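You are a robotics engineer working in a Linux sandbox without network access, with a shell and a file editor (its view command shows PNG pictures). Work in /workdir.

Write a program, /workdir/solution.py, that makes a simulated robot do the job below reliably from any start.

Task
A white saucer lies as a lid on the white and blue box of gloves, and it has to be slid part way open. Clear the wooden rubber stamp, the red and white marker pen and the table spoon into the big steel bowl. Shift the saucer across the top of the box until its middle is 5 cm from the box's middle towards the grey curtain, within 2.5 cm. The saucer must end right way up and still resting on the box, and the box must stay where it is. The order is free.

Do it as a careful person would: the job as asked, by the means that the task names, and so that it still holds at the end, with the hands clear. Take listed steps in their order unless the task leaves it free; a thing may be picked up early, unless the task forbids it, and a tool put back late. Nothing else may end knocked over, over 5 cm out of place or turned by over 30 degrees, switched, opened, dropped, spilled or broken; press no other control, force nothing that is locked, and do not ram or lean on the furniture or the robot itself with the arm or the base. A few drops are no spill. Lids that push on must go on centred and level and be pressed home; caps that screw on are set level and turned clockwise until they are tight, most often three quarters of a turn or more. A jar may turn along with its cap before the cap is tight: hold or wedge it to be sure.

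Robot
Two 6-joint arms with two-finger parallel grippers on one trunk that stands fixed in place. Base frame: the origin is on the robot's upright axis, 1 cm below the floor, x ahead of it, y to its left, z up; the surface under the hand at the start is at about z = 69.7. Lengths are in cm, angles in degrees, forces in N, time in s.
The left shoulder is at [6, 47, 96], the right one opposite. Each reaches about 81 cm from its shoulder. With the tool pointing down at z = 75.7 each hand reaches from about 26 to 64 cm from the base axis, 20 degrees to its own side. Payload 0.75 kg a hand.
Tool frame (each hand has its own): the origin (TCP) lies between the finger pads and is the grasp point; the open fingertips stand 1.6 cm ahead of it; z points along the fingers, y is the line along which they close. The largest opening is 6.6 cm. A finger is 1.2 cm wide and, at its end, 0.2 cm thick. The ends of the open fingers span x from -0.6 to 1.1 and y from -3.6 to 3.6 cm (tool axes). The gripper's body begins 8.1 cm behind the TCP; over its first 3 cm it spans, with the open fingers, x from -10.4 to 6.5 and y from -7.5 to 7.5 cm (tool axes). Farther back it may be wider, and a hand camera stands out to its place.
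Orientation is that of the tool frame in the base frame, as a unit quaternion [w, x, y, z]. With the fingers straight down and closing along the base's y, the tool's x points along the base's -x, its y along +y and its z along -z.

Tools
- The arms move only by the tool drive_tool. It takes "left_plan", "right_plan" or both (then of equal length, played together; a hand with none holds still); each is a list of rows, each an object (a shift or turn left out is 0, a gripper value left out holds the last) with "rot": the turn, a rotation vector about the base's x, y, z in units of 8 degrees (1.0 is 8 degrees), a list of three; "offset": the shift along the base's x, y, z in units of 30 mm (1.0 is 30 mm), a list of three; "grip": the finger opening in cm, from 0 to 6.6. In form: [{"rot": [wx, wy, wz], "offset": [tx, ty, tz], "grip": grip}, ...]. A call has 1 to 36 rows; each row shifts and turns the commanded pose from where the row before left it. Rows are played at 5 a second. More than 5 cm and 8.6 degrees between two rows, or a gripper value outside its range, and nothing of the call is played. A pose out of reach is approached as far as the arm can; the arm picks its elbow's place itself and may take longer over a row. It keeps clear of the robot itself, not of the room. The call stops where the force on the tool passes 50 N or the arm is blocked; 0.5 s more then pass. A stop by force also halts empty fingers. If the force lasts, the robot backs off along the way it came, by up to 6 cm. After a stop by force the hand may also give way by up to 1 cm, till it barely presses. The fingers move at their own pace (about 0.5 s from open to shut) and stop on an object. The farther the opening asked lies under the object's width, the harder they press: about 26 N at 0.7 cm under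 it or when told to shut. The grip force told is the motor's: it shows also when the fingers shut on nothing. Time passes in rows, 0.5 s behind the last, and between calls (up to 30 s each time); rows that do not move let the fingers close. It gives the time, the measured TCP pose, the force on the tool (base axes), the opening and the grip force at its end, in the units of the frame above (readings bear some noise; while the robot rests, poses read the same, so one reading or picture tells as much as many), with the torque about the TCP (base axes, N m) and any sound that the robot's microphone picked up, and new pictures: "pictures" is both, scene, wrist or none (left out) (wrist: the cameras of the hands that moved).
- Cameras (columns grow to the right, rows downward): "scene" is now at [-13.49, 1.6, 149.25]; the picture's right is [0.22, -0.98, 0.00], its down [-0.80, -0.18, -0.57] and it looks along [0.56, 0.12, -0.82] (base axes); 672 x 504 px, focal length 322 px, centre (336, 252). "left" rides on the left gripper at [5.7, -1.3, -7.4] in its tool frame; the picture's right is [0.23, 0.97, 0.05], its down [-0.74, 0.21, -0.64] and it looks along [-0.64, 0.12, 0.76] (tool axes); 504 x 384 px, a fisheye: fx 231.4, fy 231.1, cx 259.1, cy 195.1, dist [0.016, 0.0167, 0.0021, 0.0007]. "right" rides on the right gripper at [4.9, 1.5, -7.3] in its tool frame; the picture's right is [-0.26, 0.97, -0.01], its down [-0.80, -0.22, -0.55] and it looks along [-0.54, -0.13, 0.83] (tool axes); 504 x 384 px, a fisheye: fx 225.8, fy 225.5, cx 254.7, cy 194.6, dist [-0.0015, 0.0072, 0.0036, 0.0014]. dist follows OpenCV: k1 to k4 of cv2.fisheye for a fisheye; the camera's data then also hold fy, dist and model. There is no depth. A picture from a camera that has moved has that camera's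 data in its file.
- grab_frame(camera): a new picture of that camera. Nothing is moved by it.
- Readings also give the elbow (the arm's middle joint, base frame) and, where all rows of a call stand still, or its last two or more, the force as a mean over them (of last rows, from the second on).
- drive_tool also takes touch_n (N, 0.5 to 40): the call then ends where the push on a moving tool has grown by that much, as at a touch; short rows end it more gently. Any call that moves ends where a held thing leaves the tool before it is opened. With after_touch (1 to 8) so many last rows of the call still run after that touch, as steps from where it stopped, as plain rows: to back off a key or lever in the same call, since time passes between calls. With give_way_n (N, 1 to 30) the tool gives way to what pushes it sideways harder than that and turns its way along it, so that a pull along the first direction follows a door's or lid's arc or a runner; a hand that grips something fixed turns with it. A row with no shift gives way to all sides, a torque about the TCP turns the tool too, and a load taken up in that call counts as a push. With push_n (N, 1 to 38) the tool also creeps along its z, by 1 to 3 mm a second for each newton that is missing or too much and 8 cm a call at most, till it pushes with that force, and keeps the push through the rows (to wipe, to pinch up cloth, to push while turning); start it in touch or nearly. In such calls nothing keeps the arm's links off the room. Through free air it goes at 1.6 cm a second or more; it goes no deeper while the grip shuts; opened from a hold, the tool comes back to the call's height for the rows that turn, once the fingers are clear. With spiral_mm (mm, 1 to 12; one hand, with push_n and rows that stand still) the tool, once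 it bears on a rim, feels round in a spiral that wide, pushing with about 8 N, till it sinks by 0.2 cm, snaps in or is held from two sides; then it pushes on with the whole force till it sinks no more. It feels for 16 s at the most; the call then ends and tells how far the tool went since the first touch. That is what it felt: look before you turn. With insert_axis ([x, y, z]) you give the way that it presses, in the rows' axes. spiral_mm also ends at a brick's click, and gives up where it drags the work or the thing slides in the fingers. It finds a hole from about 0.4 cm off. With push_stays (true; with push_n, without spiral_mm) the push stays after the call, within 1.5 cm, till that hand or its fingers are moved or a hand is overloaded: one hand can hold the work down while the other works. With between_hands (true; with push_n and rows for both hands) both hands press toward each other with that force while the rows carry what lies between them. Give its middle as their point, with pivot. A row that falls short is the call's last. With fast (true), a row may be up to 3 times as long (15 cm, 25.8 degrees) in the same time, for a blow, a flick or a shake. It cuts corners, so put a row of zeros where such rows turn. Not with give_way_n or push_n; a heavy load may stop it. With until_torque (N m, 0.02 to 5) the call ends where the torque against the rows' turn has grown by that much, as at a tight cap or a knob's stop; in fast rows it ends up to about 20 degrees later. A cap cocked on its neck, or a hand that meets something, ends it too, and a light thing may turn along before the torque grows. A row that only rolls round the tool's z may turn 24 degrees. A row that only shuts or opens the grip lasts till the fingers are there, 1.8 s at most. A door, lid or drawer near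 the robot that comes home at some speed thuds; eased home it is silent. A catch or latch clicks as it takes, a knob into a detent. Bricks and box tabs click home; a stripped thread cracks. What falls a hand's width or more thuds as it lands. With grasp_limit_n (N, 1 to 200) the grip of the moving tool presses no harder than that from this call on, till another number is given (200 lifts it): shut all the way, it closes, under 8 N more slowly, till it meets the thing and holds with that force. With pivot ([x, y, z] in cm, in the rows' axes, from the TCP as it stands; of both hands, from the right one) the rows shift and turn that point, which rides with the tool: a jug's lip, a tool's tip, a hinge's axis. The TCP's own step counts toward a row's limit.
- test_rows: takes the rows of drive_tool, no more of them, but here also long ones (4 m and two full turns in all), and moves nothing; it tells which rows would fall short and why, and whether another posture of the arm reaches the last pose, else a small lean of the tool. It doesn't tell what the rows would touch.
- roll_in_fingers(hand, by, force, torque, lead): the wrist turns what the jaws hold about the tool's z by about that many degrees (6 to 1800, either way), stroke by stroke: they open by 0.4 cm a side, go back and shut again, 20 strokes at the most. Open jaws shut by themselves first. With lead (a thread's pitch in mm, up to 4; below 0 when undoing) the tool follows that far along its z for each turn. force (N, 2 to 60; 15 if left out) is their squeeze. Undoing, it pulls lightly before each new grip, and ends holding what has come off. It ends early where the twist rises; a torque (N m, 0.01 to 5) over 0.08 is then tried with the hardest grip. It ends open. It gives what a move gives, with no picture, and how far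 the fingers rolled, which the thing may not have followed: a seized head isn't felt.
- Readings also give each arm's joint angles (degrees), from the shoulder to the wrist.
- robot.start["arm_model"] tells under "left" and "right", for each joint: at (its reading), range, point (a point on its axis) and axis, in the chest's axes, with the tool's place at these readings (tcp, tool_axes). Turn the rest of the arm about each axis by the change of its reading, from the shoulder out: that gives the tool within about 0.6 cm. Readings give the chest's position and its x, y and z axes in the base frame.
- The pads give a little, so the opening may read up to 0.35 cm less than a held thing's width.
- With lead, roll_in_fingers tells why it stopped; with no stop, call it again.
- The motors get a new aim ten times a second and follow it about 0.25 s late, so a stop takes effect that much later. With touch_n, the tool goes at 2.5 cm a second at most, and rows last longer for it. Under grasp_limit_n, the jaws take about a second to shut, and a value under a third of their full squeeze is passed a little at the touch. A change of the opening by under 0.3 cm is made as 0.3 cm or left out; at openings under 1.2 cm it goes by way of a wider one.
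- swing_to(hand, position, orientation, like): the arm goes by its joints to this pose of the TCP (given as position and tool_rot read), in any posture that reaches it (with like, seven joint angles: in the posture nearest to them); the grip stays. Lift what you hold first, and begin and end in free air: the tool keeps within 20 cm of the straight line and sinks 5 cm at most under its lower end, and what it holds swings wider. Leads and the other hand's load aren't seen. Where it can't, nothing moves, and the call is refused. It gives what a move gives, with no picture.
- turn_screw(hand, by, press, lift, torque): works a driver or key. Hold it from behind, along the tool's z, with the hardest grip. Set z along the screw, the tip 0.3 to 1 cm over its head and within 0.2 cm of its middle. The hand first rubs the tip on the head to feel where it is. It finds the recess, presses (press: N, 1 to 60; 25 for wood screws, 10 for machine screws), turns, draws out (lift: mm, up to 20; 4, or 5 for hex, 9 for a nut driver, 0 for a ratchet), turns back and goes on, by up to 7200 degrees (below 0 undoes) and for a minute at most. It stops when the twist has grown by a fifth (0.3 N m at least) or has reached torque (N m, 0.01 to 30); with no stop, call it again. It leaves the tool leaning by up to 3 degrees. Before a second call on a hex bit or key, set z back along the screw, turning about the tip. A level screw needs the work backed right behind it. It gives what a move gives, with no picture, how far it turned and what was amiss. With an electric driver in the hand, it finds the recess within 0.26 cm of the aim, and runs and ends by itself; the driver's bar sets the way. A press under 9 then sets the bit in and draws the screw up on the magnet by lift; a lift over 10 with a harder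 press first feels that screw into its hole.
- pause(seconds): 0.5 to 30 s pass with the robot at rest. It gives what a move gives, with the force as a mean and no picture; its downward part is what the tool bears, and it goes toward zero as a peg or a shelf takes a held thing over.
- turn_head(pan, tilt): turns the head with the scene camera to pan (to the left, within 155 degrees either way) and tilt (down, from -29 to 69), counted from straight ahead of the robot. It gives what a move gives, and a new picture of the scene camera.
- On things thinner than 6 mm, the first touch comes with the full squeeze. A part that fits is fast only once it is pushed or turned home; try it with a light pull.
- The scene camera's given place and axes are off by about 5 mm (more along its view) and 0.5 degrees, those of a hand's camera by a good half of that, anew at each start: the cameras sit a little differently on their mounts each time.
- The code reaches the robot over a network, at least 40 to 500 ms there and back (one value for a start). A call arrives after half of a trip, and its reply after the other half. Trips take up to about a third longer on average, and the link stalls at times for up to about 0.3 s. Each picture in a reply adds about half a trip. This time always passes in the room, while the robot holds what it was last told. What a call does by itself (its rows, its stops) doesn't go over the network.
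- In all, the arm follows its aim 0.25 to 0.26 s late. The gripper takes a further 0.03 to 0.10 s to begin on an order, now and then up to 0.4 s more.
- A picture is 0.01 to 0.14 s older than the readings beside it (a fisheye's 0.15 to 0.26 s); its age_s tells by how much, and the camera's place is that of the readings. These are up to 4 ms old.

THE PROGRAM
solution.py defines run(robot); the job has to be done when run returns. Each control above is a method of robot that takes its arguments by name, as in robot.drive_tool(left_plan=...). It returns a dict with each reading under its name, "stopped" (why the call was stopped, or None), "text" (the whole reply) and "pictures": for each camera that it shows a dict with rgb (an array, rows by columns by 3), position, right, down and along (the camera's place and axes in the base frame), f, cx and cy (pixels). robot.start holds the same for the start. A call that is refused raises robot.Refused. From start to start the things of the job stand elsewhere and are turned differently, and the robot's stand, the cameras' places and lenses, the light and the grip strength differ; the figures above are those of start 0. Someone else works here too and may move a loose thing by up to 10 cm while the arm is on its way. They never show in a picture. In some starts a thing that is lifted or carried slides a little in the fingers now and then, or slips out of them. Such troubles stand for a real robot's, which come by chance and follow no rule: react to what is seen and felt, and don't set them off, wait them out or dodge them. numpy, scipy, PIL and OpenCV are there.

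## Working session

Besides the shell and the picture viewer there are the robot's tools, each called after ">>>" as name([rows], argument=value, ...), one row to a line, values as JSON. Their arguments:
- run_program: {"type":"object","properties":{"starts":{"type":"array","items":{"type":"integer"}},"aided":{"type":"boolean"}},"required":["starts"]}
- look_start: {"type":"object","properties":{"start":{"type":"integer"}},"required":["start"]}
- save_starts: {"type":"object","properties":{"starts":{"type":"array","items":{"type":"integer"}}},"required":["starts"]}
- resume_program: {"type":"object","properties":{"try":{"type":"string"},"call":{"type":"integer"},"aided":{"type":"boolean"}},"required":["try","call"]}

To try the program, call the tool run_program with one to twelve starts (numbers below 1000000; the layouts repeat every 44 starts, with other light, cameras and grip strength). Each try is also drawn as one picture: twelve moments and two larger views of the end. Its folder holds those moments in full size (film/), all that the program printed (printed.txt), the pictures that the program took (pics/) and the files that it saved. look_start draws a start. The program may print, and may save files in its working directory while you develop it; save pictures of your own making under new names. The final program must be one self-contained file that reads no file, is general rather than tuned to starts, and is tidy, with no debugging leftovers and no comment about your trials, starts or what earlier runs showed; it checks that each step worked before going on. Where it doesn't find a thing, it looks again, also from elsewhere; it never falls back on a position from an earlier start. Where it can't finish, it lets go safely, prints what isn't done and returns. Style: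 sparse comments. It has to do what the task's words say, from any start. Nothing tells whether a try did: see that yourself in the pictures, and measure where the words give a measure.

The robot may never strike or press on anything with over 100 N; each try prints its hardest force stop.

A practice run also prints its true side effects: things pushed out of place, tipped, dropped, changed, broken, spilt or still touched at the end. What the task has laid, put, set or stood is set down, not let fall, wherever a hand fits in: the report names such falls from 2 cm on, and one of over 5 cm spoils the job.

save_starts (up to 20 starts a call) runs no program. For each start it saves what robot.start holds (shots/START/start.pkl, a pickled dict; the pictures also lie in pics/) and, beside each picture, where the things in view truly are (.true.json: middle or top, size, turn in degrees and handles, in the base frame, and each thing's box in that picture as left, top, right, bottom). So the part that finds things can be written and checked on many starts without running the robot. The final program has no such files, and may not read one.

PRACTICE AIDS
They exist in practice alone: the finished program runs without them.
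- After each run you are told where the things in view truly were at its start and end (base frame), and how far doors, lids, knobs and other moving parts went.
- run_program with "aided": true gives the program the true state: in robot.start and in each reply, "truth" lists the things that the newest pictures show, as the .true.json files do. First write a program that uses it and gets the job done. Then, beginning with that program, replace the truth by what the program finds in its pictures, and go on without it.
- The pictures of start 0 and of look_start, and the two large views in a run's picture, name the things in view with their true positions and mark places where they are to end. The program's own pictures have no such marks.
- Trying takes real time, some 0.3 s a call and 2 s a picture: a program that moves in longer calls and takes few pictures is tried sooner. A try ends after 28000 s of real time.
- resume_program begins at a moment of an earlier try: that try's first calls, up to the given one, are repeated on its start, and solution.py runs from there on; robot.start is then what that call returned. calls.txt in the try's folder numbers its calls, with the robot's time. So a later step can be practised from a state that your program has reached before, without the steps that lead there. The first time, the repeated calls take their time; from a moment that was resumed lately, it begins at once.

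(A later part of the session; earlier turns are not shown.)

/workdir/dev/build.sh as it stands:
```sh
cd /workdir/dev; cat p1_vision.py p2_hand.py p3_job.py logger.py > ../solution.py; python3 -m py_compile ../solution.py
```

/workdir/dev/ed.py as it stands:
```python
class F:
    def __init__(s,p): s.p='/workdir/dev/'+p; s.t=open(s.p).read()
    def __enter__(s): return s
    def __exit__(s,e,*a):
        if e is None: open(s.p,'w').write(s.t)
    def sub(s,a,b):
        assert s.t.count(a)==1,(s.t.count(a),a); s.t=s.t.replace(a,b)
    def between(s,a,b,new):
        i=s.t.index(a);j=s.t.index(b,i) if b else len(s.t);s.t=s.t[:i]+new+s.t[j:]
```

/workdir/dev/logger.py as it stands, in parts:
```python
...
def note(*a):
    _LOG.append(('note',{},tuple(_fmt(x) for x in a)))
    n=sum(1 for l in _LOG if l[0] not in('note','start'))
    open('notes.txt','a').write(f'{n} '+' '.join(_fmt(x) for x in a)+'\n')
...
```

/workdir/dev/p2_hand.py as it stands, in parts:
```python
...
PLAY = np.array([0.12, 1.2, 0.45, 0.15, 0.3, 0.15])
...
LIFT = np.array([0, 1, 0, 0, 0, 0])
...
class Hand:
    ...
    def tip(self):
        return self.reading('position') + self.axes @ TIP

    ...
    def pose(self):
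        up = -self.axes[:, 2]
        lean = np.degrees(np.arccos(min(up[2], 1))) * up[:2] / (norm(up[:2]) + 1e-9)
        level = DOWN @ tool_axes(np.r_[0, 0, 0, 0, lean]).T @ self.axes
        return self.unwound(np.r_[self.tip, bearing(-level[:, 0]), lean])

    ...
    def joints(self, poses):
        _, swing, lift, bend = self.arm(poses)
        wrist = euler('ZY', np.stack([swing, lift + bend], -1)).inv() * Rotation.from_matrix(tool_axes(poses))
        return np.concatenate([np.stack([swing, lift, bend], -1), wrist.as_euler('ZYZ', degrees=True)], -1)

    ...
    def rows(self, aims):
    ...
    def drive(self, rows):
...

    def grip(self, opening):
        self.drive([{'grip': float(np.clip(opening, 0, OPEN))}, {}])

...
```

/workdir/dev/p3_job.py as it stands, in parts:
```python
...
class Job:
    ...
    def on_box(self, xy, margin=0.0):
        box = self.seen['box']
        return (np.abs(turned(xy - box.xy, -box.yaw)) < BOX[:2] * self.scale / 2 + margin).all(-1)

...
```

```bash
cd /workdir/dev && sed -n 1,380p p3_job.py
```

```text
# ---------------------------------------------------------------- the job

@dataclass
class Handling:
    width: float  # where it is held
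    opening: float  # added to the width on the way in
    along: tuple  # least, best and greatest place for the fingers along its axis
    balls: np.ndarray  # its body as rows of (x, y, z, radius)


def balls(xs, z, radius, y=0.0):
    return np.stack(np.broadcast_arrays(np.asarray(xs, float), y, z, radius), -1)


HANDLING = {
    'marker': Handling(1.7, 1.2, (-4.3, 0, 4.3), balls(np.linspace(-5.8, 5.8, 9), 0.85, 0.85)),
    'spoon': Handling(0.7, 1.5, (-2.8, -2, 1.5),
                      np.r_[balls([-8.7, -6, -3, 0, 3, 8.6], [0.3, 0.4, 0.8, 1.2, 1.4, 0.9], 0.3),
                            balls([6], 0.9, 0.9), balls([6, 6], 1.0, 0.3, [-1.5, 1.5])]),
    'stamp': Handling(2.9, 3.0, (0, 0, 0),
                      np.r_[balls([0, 0], [KNOB_H, 3.4], [KNOB_R, 0.9]),
                            balls([-2.1, 0, 2.1], 0.9, 0.9, 0.6), balls([-2.1, 0, 2.1], 0.9, 0.9, -0.6)]),
    'fallen stamp': Handling(1.6, 3.2, (0, 0, 0),
                             np.r_[balls([2.25, -0.3], 1.45, [KNOB_R, 0.9]), balls([-2.5] * 3, 1.4, 1.4, [-1.6, 0, 1.6])]),
}
FORMS = {'stamp': ('stamp', 'fallen stamp'), 'marker': ('marker',), 'spoon': ('spoon',)}

# The gripper behind its fingers: their roots, the rail, the hand camera, its bracket and the wrist.
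BODY = np.array([(x, y, -4.6) for x in (-2, 3.2) for y in (-3, 3)]
                + [(x, y, z) for x in (-2.2, 2.2) for y in (-7.5, -5, 5, 7.5) for z in (-7.3, -10.5)]
                + [(6.5, y, z) for y in (-2, 2) for z in (-6.6, -9)]
                + [(x, y, z) for x in (-5, -8, -11) for y in (-2.5, 2.5) for z in (-9.5, -14)]
                + [(x, y, z) for x, y in oval(3.2, 6) for z in (-14, -18, -22)])
TRUNK_FRONT, TRUNK_TOP = 18.5, 82.5
PARK = {'left': np.array([27, 42, 108, 0, 0, 0.0]), 'right': np.array([27, -42, 108, 0, 0, 0.0])}
WORK_CENTRE, WORK_REACH = np.array([45.0, 0.0]), (26, 36)
SLIDE = 5.0
SURE, CLEAR, CERTAIN = 0.55, 0.65, 0.75  # how well a model matches
HOPELESS = 55  # the cost from which a move is not tried
RELEASE_GAP = 1.6


def optimum(cost, low, high, count=2400):
    """Minimise a cost that takes many candidates at once, by ever narrower sampling."""
    random = np.random.default_rng(0)
    low, high = np.array(low, float), np.array(high, float)
    trials = random.uniform(low, high, (count, len(low)))
    for spread in (0.1, 0.06, 0.04, 0.02, 0.01):
        kept = trials[np.argsort(cost(trials))[:count // 60]]
        moved = random.normal(np.repeat(kept, 15, 0), spread * (high - low))
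        trials = np.r_[kept, np.clip(moved, low, high)]
    costs = cost(trials)
    return trials[costs.argmin()], costs.min()


def lack(value, wanted):
    return np.maximum(wanted - value, 0) ** 2


def corner_distance(*outside):
    outside = np.stack(np.broadcast_arrays(*outside), -1)
    return norm(outside.clip(0)) + outside.max(-1).clip(None, 0)


def posed(xy, z, yaw, lean_along, lean_across):
    """Poses whose lean is given along and across their own heading."""
    along, across = heading(yaw), heading(yaw + 90)
    return np.stack(np.broadcast_arrays(*xy.T, z, yaw, *(lean_along * along + lean_across * across)), -1)


class Job:
    def __init__(self, robot):
        self.robot, self.reply = robot, robot.start
        self.left, self.right = Hand(self, 'left'), Hand(self, 'right')
        self.table, self.scale = FLOOR + TABLE_H, 1.0
        self.scene_shift = np.zeros(3)
        self.seen = {}
        self.released = {}  # what was let go in the bowl, as balls around the bowl's axis
        self.doubted = None  # a thing let go from fingers that may have been empty
        self.reluctance = {}  # grows with each try of a hand at a thing
        self.looked_at, self.upset = None, False
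        self.saucer_place, self.pushes = None, 0

    # ------------------------------------------------------------ where things are

    @property
    def box_top(self):
        return self.table + BOX[2] * self.scale

    def scene(self):
        return View(self.robot.grab_frame(camera='scene')['pictures']['scene'], self.scene_shift)

    def look_at(self, hand, xy, z, distance):
        lean = hand.within_reach(posed(xy, z + 10, 0, 0, 0))[4:]
        over = backed(np.r_[xy, z, 20 if hand is self.right else -20, lean], distance)
        self.approach(hand, over, over)
        return hand.view()

    def on_box(self, xy, margin=0.0):
        box = self.seen['box']
        return (np.abs(turned(xy - box.xy, -box.yaw)) < BOX[:2] * self.scale / 2 + margin).all(-1)

    def near(self, name, xy, radius):
        return norm(xy - self.seen[name].xy) < radius * self.scale

    def in_bowl(self, thing):
        return self.near('bowl', thing.xy, 7.5) and thing.z > self.table

    def update(self, view, name, reach, turn=0):
        found = view.find(self.seen[name], self.scale, reach, turn)
        if found.match >= SURE:
            self.seen[name] = found
        note('update', found)
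        return found.match >= SURE

    def find_fixtures(self, view):
        box = view.find(Sighting('box', WORK_CENTRE, self.table), self.scale, WORK_REACH, 30)
        self.seen = {'box': box, 'saucer': view.find(Sighting('saucer', box.xy, self.box_top), self.scale, 8),
                     'bowl': view.find(Sighting('bowl', WORK_CENTRE, self.table), self.scale, WORK_REACH),
                     'tub': view.find(Sighting('tub', box.xy + [8, -24], self.table), self.scale, (20, 12))}
        note('survey', self.scale, self.table, *self.seen.values())
        return min(box.match + 0.1, self.seen['saucer'].match, self.seen['bowl'].match) >= SURE

    def first_look(self):
        """The bowl's apparent size gives the workplace's scale, and with it a first guess of the table's height."""
        for pan, tilt in ((0, 55), (-12, 48), (12, 60)):
            self.reply = self.robot.turn_head(pan=pan, tilt=tilt)
            view = View(self.reply['pictures']['scene'])
            self.scale, centre = 1.02, WORK_CENTRE
            for reach, step, spread in ((WORK_REACH, 0.4, span(0.17, 0.012)), (3, 0.1, span(0.04, 0.002))):
                scales = self.scale + spread
                bowls = view.scan('bowl', centre, reach, step, [(FLOOR + TABLE_H * s, s, 0) for s in scales])
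                centre = best_of(bowls).xy
                self.scale = np.average(scales, weights=[lack(best_of(bowls).score - b.score, 0.06) for b in bowls])
            self.table = FLOOR + TABLE_H * self.scale
            if self.find_fixtures(view):
                return view
        raise Trouble('the bowl, the box and the saucer are not all in view')

    def feel_table(self):
        def pose(c):
            return posed(c[..., :2], self.table, c[..., 2], 0, 0)

        def cost(hand, c):
            return (self.awkwardness(hand, pose(c)) + 0.2 * lack(self.finger_room(pose(c), 0), 7)
                    + 0.1 * norm(c[:, :2] - self.seen['box'].xy))

        plans = [(hand, *optimum(lambda c: cost(hand, c), (24, -26, -60), (44, 20, 60))) for hand in (self.right, self.left)]
        hand, spot, _ = min(plans, key=lambda plan: plan[2])
        goal = pose(spot)
        hand.grip(1.3)
        self.travel(hand, goal + 3 * UP)
        felt, height = hand.lower(goal - 4 * UP), hand.tip[2]
        note('table', hand.side, spot, height - self.table)
        hand.nudge(5 * UP[:3])
        hand.grip(OPEN)
        if not felt or height - self.table > 2.4:
            raise Trouble('the table was not felt where it should be')
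        return height

    def survey(self):
        """Measure the workplace, and line the head camera up with a hand's."""
        for hand in (self.left, self.right):
            hand.follow(hand.pose + UP * max(0, PARK[hand.side][2] - hand.pose[2]), PARK[hand.side])
        view = self.first_look()
        self.find_things(view)
        felt = self.feel_table()
        self.scale *= np.sqrt((view.position[2] - felt) / (view.position[2] - self.table))
        self.table = felt
        self.find_fixtures(view)
        self.find_things(view)
        saucer = self.seen['saucer']
        close = self.look_at(self.right, saucer.xy, saucer.z, 14).find(saucer, self.scale, 4)
        note('shift', close, close.xy - saucer.xy)
        if close.match >= SURE:
            self.scene_shift[:2] = 0.6 * (close.xy - saucer.xy)
        return True

    def search(self, view, name, centre, reach):
        """The best sighting of a loose thing on any surface that could bear it and that the camera can see."""
        def sight_line(xy, height):
            return xy + (view.position[:2] - xy) * height * self.scale / (view.position[2] - self.table)

        def on_saucer(xy):
            return self.near('saucer', xy, 4)

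        def on_table(xy):
            hidden = [self.near('bowl', sight_line(xy, h), r) for r, h in zip(BOWL_R, BOWL_H)]
            hidden += [self.near('tub', sight_line(xy, h), TUB_FOOT_R) for h in (0, TUB_H / 2, TUB_H)]
            hidden += [self.on_box(xy), self.on_box(sight_line(xy, BOX[2] - 1))]
            return ~np.any(hidden, 0)

        surfaces = [(self.table, on_table), (self.box_top, lambda xy: self.on_box(xy, 1) & ~on_saucer(xy)),
                    (self.box_top + (0.6 if name == 'stamp' else 1.3) * self.scale, on_saucer)]
        if name != 'spoon':
            surfaces.append((self.table + (0.4 if name == 'stamp' else 2.4), lambda xy: self.near('bowl', xy, 6)))
        grid = centre + np.stack(np.meshgrid(*(span(r, 0.5) for r in np.broadcast_to(reach, 2))), -1)
        found = []
        for z, allowed in surfaces:
            area = grid[allowed(grid)]
            for form in FORMS[name] if len(area) else ():
                guess = Sighting(form, (area.min(0) + area.max(0)) / 2, z)
                found.append(view.find(guess, self.scale, np.ptp(area, axis=0) / 2, 90 if form == 'stamp' else 180, allowed))
        note('search', *found)
        found = [f for f in found if min(f.score, f.match) >= SURE + 0.04 * (name == 'spoon')]
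        return best_of(found) if found else None

    def look_around(self):
        self.park()
        if self.looked_at is self.reply:
            return
        self.looked_at, view = self.reply, self.scene()
        self.update(view, 'bowl', 14)
        self.update(view, 'box', 12, 20)
        self.update(view, 'saucer', 12)
        self.find_things(view)

    def find_things(self, view):
        for name in FORMS:
            found = self.search(view, name, WORK_CENTRE, WORK_REACH)
            if found:
                self.seen[name] = found
            else:
                self.seen.pop(name, None)

    def locate(self, name, enough):
        """Unless the head camera has seen a thing well enough, look all over the table with the hands' cameras."""
        for xy in np.array([(28, -4), (28, -24), (46, -24), (44, -4), (60, -14), (28, 18), (44, 26), (62, 10)]):
            known = self.seen.get(name)
            if known and known.match > enough:
                break
            found = self.search(self.look_at(self.left if xy[1] > 0 else self.right, xy, self.table, 24), name, xy, 16)
            if found and not (known and known.match > found.match):
                self.seen[name] = found

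    # ------------------------------------------------------------ keeping clear

    def distance(self, points, skip=(), inside=False):
        """From points, outside or inside the bowl, to the nearest obstacle other than the table."""
        xy, s = points[..., :2], self.scale
        z = points[..., 2] - self.table
        far = [corner_distance(points[..., 0] - TRUNK_FRONT, points[..., 2] - TRUNK_TOP)]
        for name, thing in self.seen.items():
            if name in skip:
                continue
            r = norm(xy - thing.xy)
            if name == 'box':
                side = np.abs(turned(xy - thing.xy, -thing.yaw)) - BOX[:2] * s / 2
                far.append(corner_distance(side[..., 0], side[..., 1], z - BOX[2] * s))
            elif name == 'saucer':
                far.append(corner_distance(r - SAUCER_R * s, np.abs(z - (BOX[2] + SAUCER_H - 0.5) * s) - 0.5))
            elif name == 'tub':
                far.append(corner_distance(r - np.interp(z / s, [0, TUB_H], [TUB_FOOT_R, TUB_R]) * s, z - TUB_H * s) - 1.5)
            elif name == 'bowl':
                wall = 0.8 * (r - np.interp(z / s, BOWL_H, BOWL_R) * s)
                far.append(corner_distance(np.where(inside, -wall, wall), z - BOWL_H[-1] * s))
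            else:
                body = HANDLING[thing.model].balls * s
                far += [norm(points - centre) - radius for centre, radius in zip(thing.points(body), body[:, 3])]
        for name in self.released.keys() - self.seen.keys():
            far += [norm(points - [*self.seen['bowl'].xy, 0] - ball[:3]) - ball[3] for ball in self.released[name]]
        return np.min(far, 0)

    def crowding(self, hand, poses):
        """A cost for how near the gripper's body and the forearm come to anything, and the wrist to its limits."""
        body = placed(poses, BODY)
        far = self.distance(body, inside=self.near('bowl', poses[..., None, :2], 9))
        far = np.minimum(far, body[..., 2] - self.table)
        joints = hand.joints(poses)
        elbow, wrist, _ = hand.links(joints)
        far = np.minimum(far.min(-1), self.distance(np.linspace(wrist, elbow, 9)).min(0) - 3)
        limits = lack(joints[:, 4], 20) + lack(-joints[:, 4], -115) + 0.3 * lack(-np.abs(joints[:, 5]), -145)
        return 0.25 * lack(far, 3.7) + lack(far, 2.3) + 8 * lack(far, 1.6) + 0.1 * limits

    def awkwardness(self, hand, poses):
        """Crowding, and the lack of reach to spare for feeling the way down."""
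        return self.crowding(hand, poses) + 3.5 * lack(-np.maximum(*hand.overreach(poses - 1.3 * UP)), 0.9)

    def finger_room(self, poses, opening, skip=()):
        return self.distance(placed(poses, np.concatenate([finger(opening, 1), finger(opening, -1)], -2)), skip).min(-1)

    def load_room(self, hand, poses, skip=()):
        return (self.distance(placed(poses, hand.load[:, :3]), skip) - hand.load[:, 3]).min(-1)

    def descent_room(self, hand, poses, skip=()):
        """For the load on its way down, and for the fingers on their way down and up again."""
        rooms = [self.load_room(hand, poses + rise * UP, skip) for rise in (0, 3, 6.5)]
        opening = 2 * hand.load[:, 3].max() + RELEASE_GAP
        rooms += [self.finger_room(poses + rise * UP, opening, skip) for rise in (0, 5)]
        return np.min(rooms, 0)

    def travel(self, hand, goal):
        """Go up, across and down to a pose, no higher than the obstacles demand."""
        if goal is not PARK[hand.side]:
            self.park(self.left if hand is self.right else self.right)
        here, goal = hand.pose, hand.unwound(goal)
        routes = []
        for z in min(here[2], goal[2]) + np.arange(0, 36, 2.5):
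            start, end = (pose + UP * max(z - pose[2], 0) for pose in (here, goal))
            for via in (None, (30, -10), (30, 5), (40, -3)):
                middle = [] if via is None else [np.r_[via, (start[2:] + end[2:]) / 2]]
                routes.append([start, *middle, end, goal])

        def cost(route):
            poses = hand.path(route, 2.0)
            room = self.finger_room(poses, hand.opening)
            if hand.held_width:
                room = np.minimum(room, self.load_room(hand, poses))
            low = lack(poses[:, 2] - self.table, 22 * ramp(np.abs(poses[:, 1]), 15, 30))
            return (self.crowding(hand, poses) + lack(room, 3.5) + 0.02 * low + 0.15).sum()

        hand.follow(*min(routes, key=cost))

    def park(self, *hands):
        for hand in hands or (self.left, self.right):
            if norm(hand.pose - PARK[hand.side]) > 8:
                self.travel(hand, PARK[hand.side])

    def headroom(self, hand, poses):
        return sum(self.crowding(hand, hand.within_reach(poses + rise * UP)) for rise in (5, 10))

    def approach(self, hand, pose, target):
        """Travel to about a pose, to where there is room to go on to a target."""
        def cost(shifts):
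            poses = pose + np.pad(shifts, ((0, 0), (0, 3)))
            onward = sum(self.crowding(hand, hand.within_reach(poses + k * (target - poses))) for k in (0, 0.4))
            return onward + self.headroom(hand, poses) + 0.1 * norm(shifts) ** 2

        shift, _ = optimum(cost, (-5, -5, -2), (5, 5, 2), 400)
        note('approach', shift)
        self.travel(hand, pose + np.r_[shift, 0, 0, 0])

    # ------------------------------------------------------------ picking up

    # A choice is (along, turn, lean_along, lean_across, skew). Where room is short, a rod that lies
    # on the table is taken askew, and the closing fingers turn it.

    def grasp_opening(self, thing, choice):
        how = HANDLING[thing.model]
        cos, sin = heading(choice[..., 4])
        return np.minimum((how.width * self.scale + how.opening + 1.7 * np.abs(sin)) / cos, OPEN)

    def grasp_pose(self, thing, choice):
        along, turn, lean_along, lean_across, skew = np.moveaxis(choice, -1, 0)
        xy = thing.xy + np.multiply.outer(along * self.scale, heading(thing.yaw))
        if thing.model == 'stamp':
            return backed(posed(xy, thing.z + KNOB_H * self.scale, thing.yaw + turn, lean_along, lean_across), -1.7)
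        lower_corner = (self.grasp_opening(thing, choice) / 2 * np.abs(heading(lean_across)[1])
                        + 0.6 * np.abs(heading(lean_along)[1]))
        return posed(xy, thing.z + lower_corner, thing.yaw + 180 * np.round(turn / 180) + skew, lean_along, lean_across)

    def gripped(self, thing, choice):
        """A thing's balls as they lie once the fingers have closed."""
        x, y, z, radius = (HANDLING[thing.model].balls * self.scale).T
        along = choice[..., :1] * self.scale
        (cos, sin), axis = heading(thing.yaw + choice[..., 4:]), heading(thing.yaw)
        return np.stack(np.broadcast_arrays(thing.xy[0] + along * axis[0] + (x - along) * cos - y * sin,
                                            thing.xy[1] + along * axis[1] + (x - along) * sin + y * cos, thing.z + z, radius), -1)

    def grasp_cost(self, hand, name, thing, choices):
        along, turn, lean_along, lean_across, skew = choices.T
        poses, body = self.grasp_pose(thing, choices), self.gripped(thing, choices)
        skip = [name] + [n for n, top in (('box', self.table + 3), ('saucer', self.box_top + 0.2)) if thing.z > top]
        room = self.finger_room(poses, self.grasp_opening(thing, choices), skip)
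        turning_room = (self.distance(body[..., :3], skip) - body[..., 3]).min(-1)
        return (self.awkwardness(hand, poses) + 0.3 * self.headroom(hand, poses)
                + 6 * lack(room, 0.8) + 0.08 * (along - HANDLING[thing.model].along[1]) ** 2
                + (lean_along / 14) ** 2 + (lean_across / (12 if thing.model == 'stamp' else 7)) ** 2
                + np.abs(skew) / 12 * (1 + 3 * lack(turning_room, 1)) + (skew / 40) ** 2
                + 0.5 * (thing.model == 'spoon') * (np.abs(turn) > 90))

    def model_load(self, hand, thing, choice, pose):
        body, axes = self.gripped(thing, choice), tool_axes(pose)
        hand.load = np.c_[(body[:, :3] - pose[:3]) @ axes + TIP, body[:, 3]]
        hand.load_up = axes[2]

    def plan_grasp(self, name):
        """Choose a hand and a grasp; what the right hand takes must go by way of the table to the left."""
```

```bash
cd /workdir/dev && sed -n 381,720p p3_job.py
```

```text
        thing = self.seen[name]
        least, _, greatest = HANDLING[thing.model].along
        free = np.array([180, 35, 30, 45 if thing.model != 'stamp' and thing.z < self.table + 1 else 0])
        plans = []
        for hand in (self.left, self.right):
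            choice, cost = optimum(lambda c: self.grasp_cost(hand, name, thing, c), (least, *-free), (greatest, *free))
            self.model_load(hand, thing, choice, self.grasp_pose(thing, choice))
            detour = 2.2 + 0.5 * self.table_spot(hand, (name,))[1] if hand is self.right else 0
            plans.append((cost + detour + self.reluctance[hand], cost, hand, choice))
        _, cost, hand, choice = min(plans, key=lambda plan: plan[0])
        self.reluctance[hand] += 5 if hand is self.right else 1
        note('plan', name, hand.side[0], choice.round(1), cost)
        if cost > HOPELESS:
            raise Trouble('no hand has room to take it')
        return hand, choice

    def aim(self, hand, name, choice):
        """Bring the open fingers over a thing by the hand's camera; tell whether it still lay as planned."""
        thing = self.seen[name]
        grasp = self.grasp_pose(thing, choice)
        self.approach(hand, backed(grasp, 13), grasp)
        view = hand.view()
        found = view.find(thing, self.scale, 3.5, 20)
        note('far', found)
        if found.match < CLEAR:
            found = self.search(view, name, thing.xy, 13) or found
            if found.match < (SURE - 0.1 if thing.match > CLEAR else SURE):
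                raise Trouble('it is no longer there')
            if found.model != thing.model or norm(found.xy - thing.xy) > 3.5 or abs(wrap(found.yaw - thing.yaw)) > 20:
                self.seen[name] = found
                return None
            found.yaw = thing.yaw + wrap(found.yaw - thing.yaw)
        least = min(SURE, found.match - 0.1)
        hovers = (4.8 if name == 'stamp' else 3.6 + 3.3 * abs(heading(choice[3])[1])) + np.arange(7)
        rooms = [self.finger_room(backed(self.grasp_pose(found, choice), h), OPEN, (name,)) for h in hovers]
        hover = hovers[np.minimum(rooms, 1.2).argmax()]
        for _ in range(4):
            grasp = self.grasp_pose(found, choice)
            hand.settle(backed(grasp, hover), 0.5)
            last, found = found, hand.view().find(found, self.scale, 2.4, 10, stretch=0.075)
            note('near', found, hand.tip, hover)
            if found.match < least:
                raise Trouble('it is no longer there')
            off = np.abs(turned(found.xy - last.xy, -grasp[3]))
            if off[0] < 1.5 and off[1] < 0.8 and abs(found.yaw - last.yaw) < 6:
                break
        return found, hover

    def pick(self, name):
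        for _ in range(3):
            hand, choice = self.plan_grasp(name)
            aimed = self.aim(hand, name, choice)
            if aimed:
                break
        else:
            raise Trouble('it does not stay in one place')
        thing, hover = aimed
        self.seen[name] = thing
        grasp = self.grasp_pose(thing, choice)
        hand.grip(self.grasp_opening(thing, choice))
        hand.settle(backed(grasp, hover - 0.7), 0.25)
        hand.settle(backed(grasp, 1.9))
        if thing.model == 'stamp':
            hand.settle(grasp, 0.25)
        else:
            hand.lower(backed(grasp, -2))
            above = hand.tip[2] - grasp[2]
            note('down', above, hand.tip - grasp[:3], grasp)
            if above > 1.0:
                raise Trouble('the fingers met something on the way down')
            thing = replace(thing, z=thing.z + above)
        hand.grip(0)
        note('grip', hand.opening, hand.reading('finger_force'), hand.tip - grasp[:3])
        self.model_load(hand, thing, choice, hand.pose)
        hand.held_width = HANDLING[thing.model].width * self.scale
        hand.check_hold()
        del self.seen[name]
        self.lift(hand)
        note('lifted', hand.opening)
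        if hand.opening < SHUT:
            hand.nudge(10 * UP[:3], pace=1.5)
            if self.scene().find(thing, self.scale, 3, 50).match > CLEAR:
                hand.held_width = None
                raise Trouble('the fingers missed it')
        return hand

    def lift(self, hand):
        """Raise the load, drawing it out from under whatever hangs over it."""
        def cost(shifts):
            levels = [hand.within_reach(hand.pose + np.pad(shifts, ((0, 0), (0, 4))) + rise * UP) for rise in (5, 8, 11)]
            return 0.1 * norm(shifts) ** 2 + sum(self.crowding(hand, poses) + 3 * lack(self.load_room(hand, poses), 1.5)
                                                 for poses in levels)

        shift, _ = optimum(cost, (-8, -8), (8, 8), 400)
        note('lift', shift)
        hand.nudge(np.r_[shift, 5], pace=1.0)

    # ------------------------------------------------------------ putting down

    def resting(self, hand, poses, floor):
        """The poses at the height at which the load meets a floor, given as a function of xy."""
        points = placed(poses, hand.load[:, :3])
        rise = floor(points[..., :2]) + hand.load[:, 3] - points[..., 2]
        return poses + UP * rise.max(-1)[..., None]

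    def tilting(self, hand, poses):
        """A cost for how far the load leans from the way it lay; a tall one may lean least."""
        up = np.degrees(tool_axes(poses)[:, 2] - hand.load_up)
        tall = np.ptp(hand.load[:, :3] @ hand.load_up) > 4
        return (norm(up) / 3) ** 2 if tall else (up[:, 0] / 15) ** 2 + (up[:, 1] / 14) ** 2

    def let_go(self, hand):
        """Open a little, draw the fingers out, and open them fully above everything low."""
        hand.held_width = None
        hand.drive([{'grip': float(min(OPEN, hand.opening + gap))} for gap in (0.4, 0.8, 1.2, RELEASE_GAP, RELEASE_GAP)])
        hand.follow(backed(hand.pose, 6), pace=1.0)
        hand.nudge(UP[:3] * max(0, self.table + BOWL_H[-1] * self.scale + 4 - hand.tip[2]))
        hand.grip(OPEN)

    def table_spot(self, hand, skip=()):
        """A pose, and its cost, that sets the load on free table where both hands reach."""
        def pose(c):
            return self.resting(hand, posed(c[..., :2], 0, *np.moveaxis(c[..., 2:], -1, 0)), lambda xy: self.table)

        def cost(c):
            poses = pose(c)
            retakes = []
            for turn in (0, 180):
                retake = self.left.within_reach(poses * [1, 1, 1, 1, 0, 0] + [0, 0, 0, turn, 0, 0], 1.0)
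                retakes.append(self.crowding(self.left, retake) + (norm(retake[:, 4:]) / 10) ** 2)
            edge = placed(poses, hand.load[:, :3])[..., 0].min(-1) - TRUNK_FRONT
            room = np.minimum(self.descent_room(hand, poses, skip), self.finger_room(poses + 3 * UP, OPEN, skip) + 1)
            return (self.awkwardness(hand, poses) + np.min(retakes, 0) + 6 * lack(room, 3) + 0.08 * lack(room, 7)
                    + lack(edge, 3.5) + 0.03 * lack(edge, 10) + 4 * self.tilting(hand, poses)
                    + 1e-5 * (hand.roll(poses) - hand.roll(hand.pose)) ** 2)

        choice, total = optimum(cost, (22, -18, -180, -30, -30), (46, 16, 180, 30, 30), 3600)
        return pose(choice), total

    def put_on_table(self, hand):
        goal, _ = self.table_spot(hand)
        note('relay', goal, _, self.descent_room(hand, goal[None])[0])
        self.travel(hand, goal + 5 * UP)
        hand.settle(goal + 2 * UP, 0.5)
        hand.lower(goal - 1.5 * UP)
        self.let_go(hand)

    def put_in_bowl(self, hand, name):
        def pose(c):
            bowl = self.seen['bowl']
            poses = posed(bowl.xy + c[..., :2], 0, *np.moveaxis(c[..., 2:], -1, 0))
            return self.resting(hand, poses, lambda xy: self.table + self.scale * np.interp(
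                (norm(xy - bowl.xy) + 0.3) / self.scale, BOWL_R, BOWL_H))

        def cost(c):
            poses = pose(c)
            points = placed(poses, hand.load[:, :3])
            room = self.descent_room(hand, poses, ('bowl',))
            return (self.awkwardness(hand, poses) + 1.5 * (points[..., 2].mean(-1) - self.table) + self.tilting(hand, poses)
                    + 3 * lack(room, 1.0) + 0.4 * lack(room, 2.2)
                    + 0.3 * (name == 'stamp') * norm(points[..., :2].mean(1) - self.seen['bowl'].xy - [1.3, 0]) ** 2
                    + 1e-5 * (hand.roll(poses) - hand.roll(hand.pose)) ** 2)

        rim = self.table + BOWL_H[-1] * self.scale
        for _ in range(3):
            choice, _ = optimum(cost, (-8, -8, -180, -30, -30), (8, 8, 180, 30, 30))
            goal = pose(choice)
            note('bowl plan', choice, goal)
            self.travel(hand, backed(np.r_[self.seen['bowl'].xy - 3 * heading(goal[3]), rim, goal[3:]], 11))
            bowl = hand.view().find(self.seen['bowl'], self.scale, 14)
            note('bowl far', bowl)
            if bowl.match < SURE - 0.1:
                bowl = self.scene().find(self.seen['bowl'], self.scale, 14)
                if bowl.match < SURE - 0.1:
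                    raise Trouble('the bowl is not in view')
            if norm(bowl.xy - self.seen['bowl'].xy) < 4:
                break
            self.move_bowl(bowl)
        shift = (bowl.xy - self.seen['bowl'].xy) / 2
        creep = 6 if name == 'spoon' else 2.5  # the spoon may have swung down in the fingers
        hand.settle(np.r_[goal[:2] + shift, goal[2] + max(5, creep + 1.5), goal[3:]], 0.7)
        floor = hand.view().find(Sighting('bowl floor', self.seen['bowl'].xy + shift, self.table), self.scale, 1.6)
        note('bowl near', floor)
        if floor.match >= SURE - 0.1:
            shift = floor.xy - self.seen['bowl'].xy
        body = np.c_[placed(goal, hand.load[:, :3]) - [*self.seen['bowl'].xy, 0], hand.load[:, 3]]
        goal[:2] += shift
        hand.settle(goal + creep * UP, 0.3)
        hand.lower(goal + UP * (-1 if name == 'stamp' else 0.5))
        self.released[name] = body
        self.doubted = name if hand.opening < SHUT else None
        self.let_go(hand)

    def move_bowl(self, bowl):
        for name in FORMS:
            if name in self.seen and self.in_bowl(self.seen[name]):
                self.seen[name] = replace(self.seen[name], xy=self.seen[name].xy + bowl.xy - self.seen['bowl'].xy)
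        self.seen['bowl'] = bowl

    def free_hands(self):
        """Set down what is held, and get the hands up and open."""
        for hand in (self.left, self.right):
            if norm(hand.pose - PARK[hand.side]) > 8:
                drawn = backed(hand.pose, 5)
                hand.follow(drawn, drawn + UP * max(0, self.table + 18 * self.scale - drawn[2]), pace=1.5)
            if hand.held_width:
                self.put_on_table(hand)
            elif hand.opening < OPEN - 0.2:
                hand.grip(OPEN)

    def retire(self):
        self.free_hands()
        self.park()
        return True

    def is_cleared(self, name):
        """What was let go in the bowl may lie hidden there, but must not be seen anywhere else."""
        self.look_around()
        if name not in self.released:
            self.locate(name, CLEAR)
        elif name == self.doubted:
            self.locate(name, CERTAIN)
            self.doubted = None
        thing = self.seen.get(name)
        if thing and thing.match > CERTAIN and not self.in_bowl(thing):
            self.released.pop(name, None)
        if not thing and name not in self.released:
            raise Trouble('it is nowhere to be seen')
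        return name in self.released or self.in_bowl(thing)

    def persist(self, subject, step, tries):
        """Repeat a step until it reports its aim reached, recovering from mishaps on the way."""
        for _ in range(tries):
            try:
                if self.upset:
                    self.free_hands()
                    self.upset = False
                if step():
                    return True
            except (Trouble, self.robot.Refused) as trouble:
                print(f'{subject}: {trouble}')
                self.upset = True
        return False

    def carry(self, name):
        """Bring a thing one stage nearer to the bowl; tell whether it was there already."""
        if self.is_cleared(name):
            return True
        hand = self.pick(name)
        if hand is self.right:
            self.put_on_table(hand)
        else:
            self.put_in_bowl(hand, name)
        return False

    def clear(self, name):
        self.reluctance = {self.left: 0, self.right: 0}
        return self.persist(name, lambda: self.carry(name), 7)

    # ------------------------------------------------------------ the saucer

    def push_saucer(self, way):
        """Push the rim with both open fingers, which keeps the saucer on its line."""
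        saucer, opening, height = self.seen['saucer'], 5.0, 0.7
        ahead = way / norm(way)
        contact = np.sqrt((SAUCER_R * self.scale) ** 2 - (opening / 2 + 0.1) ** 2) + 0.85

        def pose(c, centre, gone):
            turn, lean_along, lean_across = np.moveaxis(c, -1, 0)
            poses = posed(centre + ahead * (gone - contact), self.box_top + SAUCER_H * self.scale,
                          bearing(ahead) + 180 * np.round(turn / 180), lean_along, lean_across)
            return backed(poses, height - SAUCER_H * self.scale)

        def cost(hand, c):
            start, end = pose(c, saucer.xy, -1.2), pose(c, saucer.xy, norm(way))
            back = -start[:, 4:] @ ahead
            return (self.awkwardness(hand, start) + self.awkwardness(hand, end) + 0.3 * self.headroom(hand, end)
                    + ((back - 8) / 12) ** 2 + (c[:, 2] / 4) ** 2)

        plans = [(hand, *optimum(lambda c: cost(hand, c), (-180, -35, -15), (180, 35, 15))) for hand in (self.right, self.left)]
        hand, choice, total = min(plans, key=lambda plan: plan[2])
        note('push plan', hand.side, choice, total, way)
        if total > HOPELESS:
            raise Trouble('no hand has room to push it')
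        self.travel(hand, pose(choice, saucer.xy, -1.2) + 9 * UP)
        hand.settle(pose(choice, saucer.xy, -1.2) + 4 * UP, 0.5)
        close = hand.view().find(saucer, self.scale, 3)
        note('saucer near', close)
        if close.match < SURE - 0.1:
            raise Trouble('the saucer is no longer there')
        hand.grip(opening)
        start = pose(choice, close.xy, -1.2)
        hand.settle(start + 1.5 * UP, 0.3)
        above = 0
        if self.on_box(pose(choice, saucer.xy, -1.2)[:2], -1.0):
            start[2] = self.box_top
            felt, above = hand.lower(start - 2.3 * UP), hand.tip[2] - start[2]
            if not felt or above > 1.3:
                raise Trouble("the box's top was not felt where it should be")
        hand.settle(pose(choice, close.xy, -1.2) + above * UP, 0.2)
        for gone in np.linspace(-1.2, norm(way), int(norm(way) + 1.2) + 2)[1:]:
            hand.follow(pose(choice, close.xy, gone) + above * UP, pace=0.5)
        hand.nudge(np.r_[-1.5 * ahead, 1.5], pace=0.7)
        hand.nudge(7 * UP[:3])
        hand.grip(OPEN)

    def place_saucer(self):
        """Push the saucer towards its place; tell whether it was there already."""
        self.look_around()
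        way = self.saucer_place - self.seen['saucer'].xy
        note('way', way)
        if norm(way) < min(0.8 + 0.25 * self.pushes, 1.8):
            return True
        self.pushes += 1
        self.push_saucer(way)
        return False

    def slide_saucer(self):
        """Its place lies along the box, away from the robot, towards the curtain."""
        if any(self.on_box(self.seen[name].xy, 1) for name in FORMS if name in self.seen and name not in self.released):
            print('saucer: loose things on the box are in its way')
            return False
        if not self.pushes:
            self.saucer_place = self.seen['box'].xy + SLIDE * heading(self.seen['box'].yaw)
        return self.persist('saucer', self.place_saucer, 5)


def run(robot):
    job = Job(robot)
    if not job.persist('survey', job.survey, 3):
        print('Not done: nothing was cleared and the saucer was not slid.')
        return
    # The second round checks the first, and makes good what it finds amiss.
    for _ in range(2):
        undone = [f'the {name} is not in the bowl' for name in FORMS if not job.clear(name)]
        if not job.slide_saucer():
            undone.append('the saucer is not in its place')
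    if not job.persist('parking', job.retire, 3):
        undone.append('the hands are not clear')
    print(f"Not done: {'; '.join(undone)}." if undone else 'Done.')
```

```bash
cd /workdir/dev && ls -t | head -20 && cat t26.py && cat t25.py && cat ev.py && cat logger.py && ls ../runs | tail -15
```

```text
t26.py
p2_hand.py
p3_job.py
tj.py
t25.py
t24.py
e41.py
t23.py
t18.py
e40.py
p2_hand_017.py
p3_job_017.py
solution_017.py
t22.py
t21.py
m.png
final.sh
logger.py
t20.py
ev.py
# box drag while pressing and while closing
import glob,pickle,numpy as np
o=[]
for p in sorted(glob.glob('/workdir/runs/0[12][1457]_*/log.pkl')):
    if p.split('runs/')[1][:3] not in('014','015','017','021'): continue
    L=pickle.load(open(p,'rb'));hist=[];F=None
    for name,k,r in L:
        if name=='note':
            if r[0]=='plan': plan=r;i0=len(hist)-1;F=None
            if r[0]=='eased': F=float(r[2]);e=float(r[1])
            if r[0]=='down': z=float(r[3].strip('[]').split()[2])
            if r[0]=='grip' and F is not None and z>hist[-1][2]:
                o.append((np.linalg.norm(hist[-1]-hist[i0]),np.linalg.norm(hist[-2]-hist[i0]),np.linalg.norm(hist[-1]-hist[-2]),F,e,p.split('/')[-2],plan[1],plan[2],' '.join(plan[3].split())))
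            continue
        b=[t['centre'] for t in r.get('truth',[]) if t['name'].startswith('box')]
        hist.append(np.array(b[0]) if b else hist[-1])
o.sort();print(len(o),np.percentile([x[0] for x in o],[50,75,90]).round(2),'F',np.percentile([x[3] for x in o],[5,25,50,75,95]))
for x in o[-10:]: print('%.1f press %.1f close %.1f F %.1f rise %.2f %s %s %s %s'%x)
# rise after easing and while closing
import glob,re,numpy as np
o=[]
for p in sorted(glob.glob('/workdir/runs/01[4579]_*/notes.txt')):
    t=open(p).read()
    for m in re.finditer(r'eased (\S+) (\S+)\n\d+ down (\S+) .*\n(\d+) grip (\S+) \S+ \[(.*)\]',t):
        e=float(m[1]);r=float(m[6].split()[2])-float(m[3]);o.append((e+r,e,r,float(m[2]),p.split('/')[-2],m[4],m[5]))
o.sort()
print(len(o),np.percentile([x[0] for x in o],[5,25,50,75,90,95]).round(2))
for x in o[-12:]: print('%.2f eased %.2f closing %.2f F %.0f %s %s %s'%x)
# compact event log: moves of things that are not in a hand, and key notes
import pickle,sys,glob,re,numpy as np
from tl import NM
def events(path,keep):
    L=pickle.load(open(path+'/log.pkl','rb'));n=0;last={};out=[];rd=L[0][2]
    for name,k,r in L:
        if name=='note':
            if r[0] in keep: out.append(f"{n} "+re.sub(r'\[ ','[',re.sub(' +',' ',' '.join(r)))[:keep[r[0]]])
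            continue
        if name!='start': n+=1
        if 'left_position' in r: rd=r
        for t in r.get('truth',[]):
            if t['name'] in NM and 'centre' in t:
                nm=NM[t['name']];v=np.r_[t['centre'],t['tilt']/10*(nm!='marker')]
                held=nm in('stamp','marker','spoon') and any(rd[s+'_finger_force']>5 and rd[s+'_opening']>.1 and np.linalg.norm(v[:3]-rd[s+'_position'])<6.5 for s in('left','right'))
                if nm in last and np.abs(v-last[nm]).max()>(0.25 if nm=="box" else 0.6):
                    if not held and not (nm=='saucer' and any('way' in o for o in out) and t['tilt']<2): out.append(f"{n} *{nm} {np.round(v[:3]-last[nm][:3],1).tolist()} t{t['tilt']}".replace(', ',','))
                    last[nm]=v
                if held or nm not in last: last[nm]=v
                if name=='start' and nm=='box': out.append(f"TRUE {t['size'][0]/20.5:.2f} {t['foot_top_z'][0]}")
    print('==',path.split('/')[-1],' | '.join(out))
K={'PRINT':80,'STOP':100,'SOUND':90,'way':30,'plan':13}
for a in sys.argv[1:]:
    for p in sorted(glob.glob('/workdir/runs/'+a),key=lambda p:int(p.split('start')[-1])): events(p,K)


import pickle
_LOG=[]
def _fmt(a):
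    if isinstance(a,Sighting): return f'<{a.model} {a.xy[0]:.1f},{a.xy[1]:.1f} z{a.z:.1f} y{a.yaw:.0f} s{a.score:.2f} m{a.match:.2f}>'
    if isinstance(a,(float,np.floating)): return f'{a:.2f}'
    return str(a)
def note(*a):
    _LOG.append(('note',{},tuple(_fmt(x) for x in a)))
    n=sum(1 for l in _LOG if l[0] not in('note','start'))
    open('notes.txt','a').write(f'{n} '+' '.join(_fmt(x) for x in a)+'\n')
_print=print
def print(*a): note('PRINT',*a)
class Logged:
    def __init__(self, robot):
        self._r=robot; self.start=robot.start; self.Refused=robot.Refused; _LOG.append(('start',{},robot.start))
    def __getattr__(self,n):
        f=getattr(self._r,n)
        def g(**k):
            r=f(**k); _LOG.append((n,k,r))
            for l in r['text'].split('\n'):
                if 'sound' in l or 'heard' in l: note('SOUND',l)
            if r['stopped'] and 'as much as was asked' not in r['stopped']: note('STOP',r['stopped'])
            return r
        return g
_run=run
DROPS=False
def _drops(L):
    # development only: let each thing fall once after its first lift
    done=set();pick=Job.pick
    def dropping(self,name):
        hand=pick(self,name)
        if name not in done:
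            done.add(name);note('PRINT','DROP')
            w=hand.held_width;hand.held_width=None
            hand.drive([{'grip':w+0.6},{},{},{}]);hand.held_width=w;hand.grip(0)
            if hand.held_width: note('PRINT','still held',hand.opening)
        return hand
    Job.pick=dropping
def run(robot):
    np.set_printoptions(precision=2,suppress=True,linewidth=200)
    L=Logged(robot)
    if DROPS: _drops(L)
    try: _run(L)
    finally: pickle.dump(_LOG,open('log.pkl','wb'))
017_start97
017_start98
018_start105
019_start100
020_start105
021_start100
021_start101
021_start105
021_start135
021_start136
021_start139
021_start141
021_start147
021_start151
021_start88
```

```bash
cd /workdir/dev && python3 t26.py; python3 t25.py; python3 ev.py '021_start147'
```

```text
93 [0.1  0.14 0.39] F [-3.04 -1.7  -0.5   0.7   2.94]
0.4 press 0.1 close 0.5 F 0.3 rise -0.01 014_start46 spoon r [ -4.2 -44.1 -0.8 0.3]
0.4 press 0.0 close 0.4 F 0.1 rise -0.01 015_start47 spoon r [-4.7 78.4 2. -0.9]
0.4 press 0.1 close 0.3 F -1.8 rise 0.03 014_start60 spoon r [ -2.1 -79.5 4.4 -0.5]
0.4 press 0.0 close 0.4 F 1.4 rise -0.02 021_start135 spoon r [-2.8 17.9 -5.3 -0.8 0. ]
0.4 press 0.4 close 0.0 F -0.5 rise 0.01 014_start48 marker r [ -2.1 -47.4 -17.1 20. ]
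0.4 press 0.4 close 0.0 F -0.4 rise 0.06 014_start50 marker r [ 4.2 -20. -17. 16.9]
0.5 press 0.0 close 0.5 F -0.2 rise -0.03 014_start47 spoon r [ -3.9 -65.6 -1.2 -1.1]
0.5 press 0.4 close 0.1 F 1.1 rise 0.02 014_start46 marker r [-1.6 31. -8.9 9.9]
0.6 press 0.1 close 0.6 F -1.4 rise -0.01 014_start50 spoon r [-2.7 18.9 0.1 -0. ]
0.8 press 0.2 close 0.6 F 4.4 rise -0.02 021_start147 spoon r [ -2.8 -63.5 0.9 -2.9 0. ]
118 [-0.05 -0.01  0.02  0.05  0.17  0.31]
0.18 eased 0.17 closing 0.01 F 1 017_start100 279 0.00
0.20 eased 0.14 closing 0.06 F 0 014_start44 177 0.00
0.21 eased 0.21 closing 0.00 F 2 014_start49 107 1.51
0.27 eased 0.18 closing 0.09 F 1 017_start91 106 1.50
0.28 eased 0.28 closing 0.00 F 0 015_start44 114 1.87
0.31 eased 0.12 closing 0.19 F -2 014_start47 123 1.61
0.34 eased 0.16 closing 0.18 F 4 017_start100 356 0.00
0.39 eased -0.01 closing 0.40 F 0 015_start44 71 2.21
0.44 eased 0.14 closing 0.30 F -1 014_start56 96 1.75
0.46 eased 0.31 closing 0.15 F 5 017_start100 305 0.00
0.51 eased 0.18 closing 0.33 F 3 017_start100 256 0.00
1.09 eased 0.42 closing 0.67 F 4 019_start100 77 0.00
== 021_start147 TRUE 1.08 73.6 | 21 plan stamp r  | 51 plan stamp l  | 84 plan marker r | 121 plan marker l | 153 *marker [1.4,1.4,-3.0] t37 | 158 plan spoon r  | 173 *box [0.3,0.1,0.0] t0 | 176 *saucer [0.9,0.0,0.0] t0 | 176 *box [0.7,0.1,0.0] t0 | 195 plan spoon l  | 232 *bowl [-0.6,0.0,0.0] t0 | 235 *spoon [0.2,0.5,-0.4] t29 | 240 way [5.06 -0.19] | 270 way [-0.14 -0.05] | 270 way [-0.14 -0.05] | 270 PRINT Done.
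```

```bash
cd /workdir/dev && cp p2_hand.py p2_hand_021.py && cp p3_job.py p3_job_021.py && cat > e50.py <<'EOF'
from ed import F
with F('p2_hand.py') as f:
    f.sub('''    def grip(self, opening):''','''    def unweight(self):
        """Take up the shoulder's play until the hand just begins to rise."""
        height, slack = self.tip[2], PLAY * LIFT / 5
        while self.tip[2] < height + 0.04 and (self.lead + PLAY) @ LIFT > 0.1:
            aim = self.joints(self.pose[None])[0] + self.lead
            self.lead = self.lead - slack
            self.drive(self.rows(np.array([aim, aim - slack])))
            note('unweight', self.tip[2] - height, self.push)

    def grip(self, opening):''')
with F('p3_job.py') as f:
    f.sub('''            thing = replace(thing, z=thing.z + above)
''','''            thing = replace(thing, z=thing.z + above)
            if self.on_box(thing.xy):
                hand.unweight()  # fingers that bear on the box drag it as they close
''')
EOF
python3 e50.py && sh build.sh && grep -h -B4 -A3 '^[0-9]* eased' ../runs/021_start147/notes.txt | sed -n 1,70p | cut -c1-110
```

```text
11 step 0.26 5.40
12 step 0.40 5.70
13 step 0.30 6.50
14 step 0.01 12.20
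15 eased -0.01 1.90
15 table right [32.48 -4.83  8.5 ] -0.31
16 moved [ 0.01 -0.07 -0.13  0.11  0.01 -0.11]
17 survey 1.08 73.46 <box 53.3,-7.7 z73.5 y-5 s0.81 m0.81> <saucer 53.3,-7.7 z80.3 y0 s0.86 m0.86> <bowl 44.1,
--
41 step 0.40 4.70
42 step 0.26 5.80
43 step 0.01 9.20
44 step 0.03 12.50
45 eased -0.03 -0.50
47 moved [ 0.14  0.19  0.35  0.12  0.01 -0.01]
48 moved [-0.06 -0.11  0.02  0.23 -0.1  -0.13]
50 moved [-0.11 -0.2   0.18 -0.34 -1.61 -0.34]
--
74 step 0.34 5.70
75 step 0.25 6.60
76 step 0.00 10.70
77 step 0.02 13.70
78 eased -0.01 -2.40
80 moved [ 0.11  0.05  0.12  0.36  0.17 -0.2 ]
81 moved [-0.03 -0.13  0.06  0.   -0.14  0.08]
83 moved [-0.3   0.06  0.42  0.11 -1.49  0.46]
--
97 step 0.22 3.70
98 step 0.20 4.10
99 step 0.03 6.20
100 step 0.02 7.80
101 eased -0.02 0.00
101 down 0.14 [0.35 0.18 0.14] [ 62.03 -12.21  80.93  87.   -22.53  -8.3 ]
102 grip 1.66 24.70 [0.22 0.1  0.05]
102 lift [-0.29  1.68]
--
111 step 0.26 6.10
112 step 0.22 8.50
113 step 0.03 11.70
114 step 0.00 14.80
115 eased -0.02 -2.10
117 moved [-0.52 -0.65 -0.38 -0.13  0.47  0.96]
118 moved [-0.01  0.18  0.16  0.52  0.06 -0.08]
120 moved [-0.28 -0.25 -0.02 -0.11 -1.03 -0.46]
--
135 step 0.48 4.60
136 step 0.21 6.80
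137 step 0.00 9.80
138 step 0.01 14.10
139 eased 0.00 2.80
139 down 0.15 [-0.02 -0.09  0.15] [ 31.73  -0.67  73.54 -71.08  -2.53   0.65]
140 grip 1.62 23.90 [-0.11 -0.16  0.12]
140 lift [-0.56 -1.05]
--
171 step 0.24 5.80
172 step 0.15 7.00
173 step -0.01 11.00
174 step 0.02 12.40
175 eased -0.02 4.40
175 down -0.05 [ 0.18  0.08 -0.05] [ 45.61  -5.19  80.33 -89.    -2.93  -0.91]
176 grip 0.83 23.70 [0.11 0.14 0.  ]
176 lift [-0.02 -0.  ]
--
185 step 0.36 5.50
186 step 0.32 7.70
187 step -0.00 10.20
188 step 0.01 12.30
189 eased -0.01 -0.40
191 moved [-0.19 -0.48 -0.24  0.16  0.59  1.13]
192 moved [ 0.18  0.35  0.33 -0.16 -0.19 -0.43]
```

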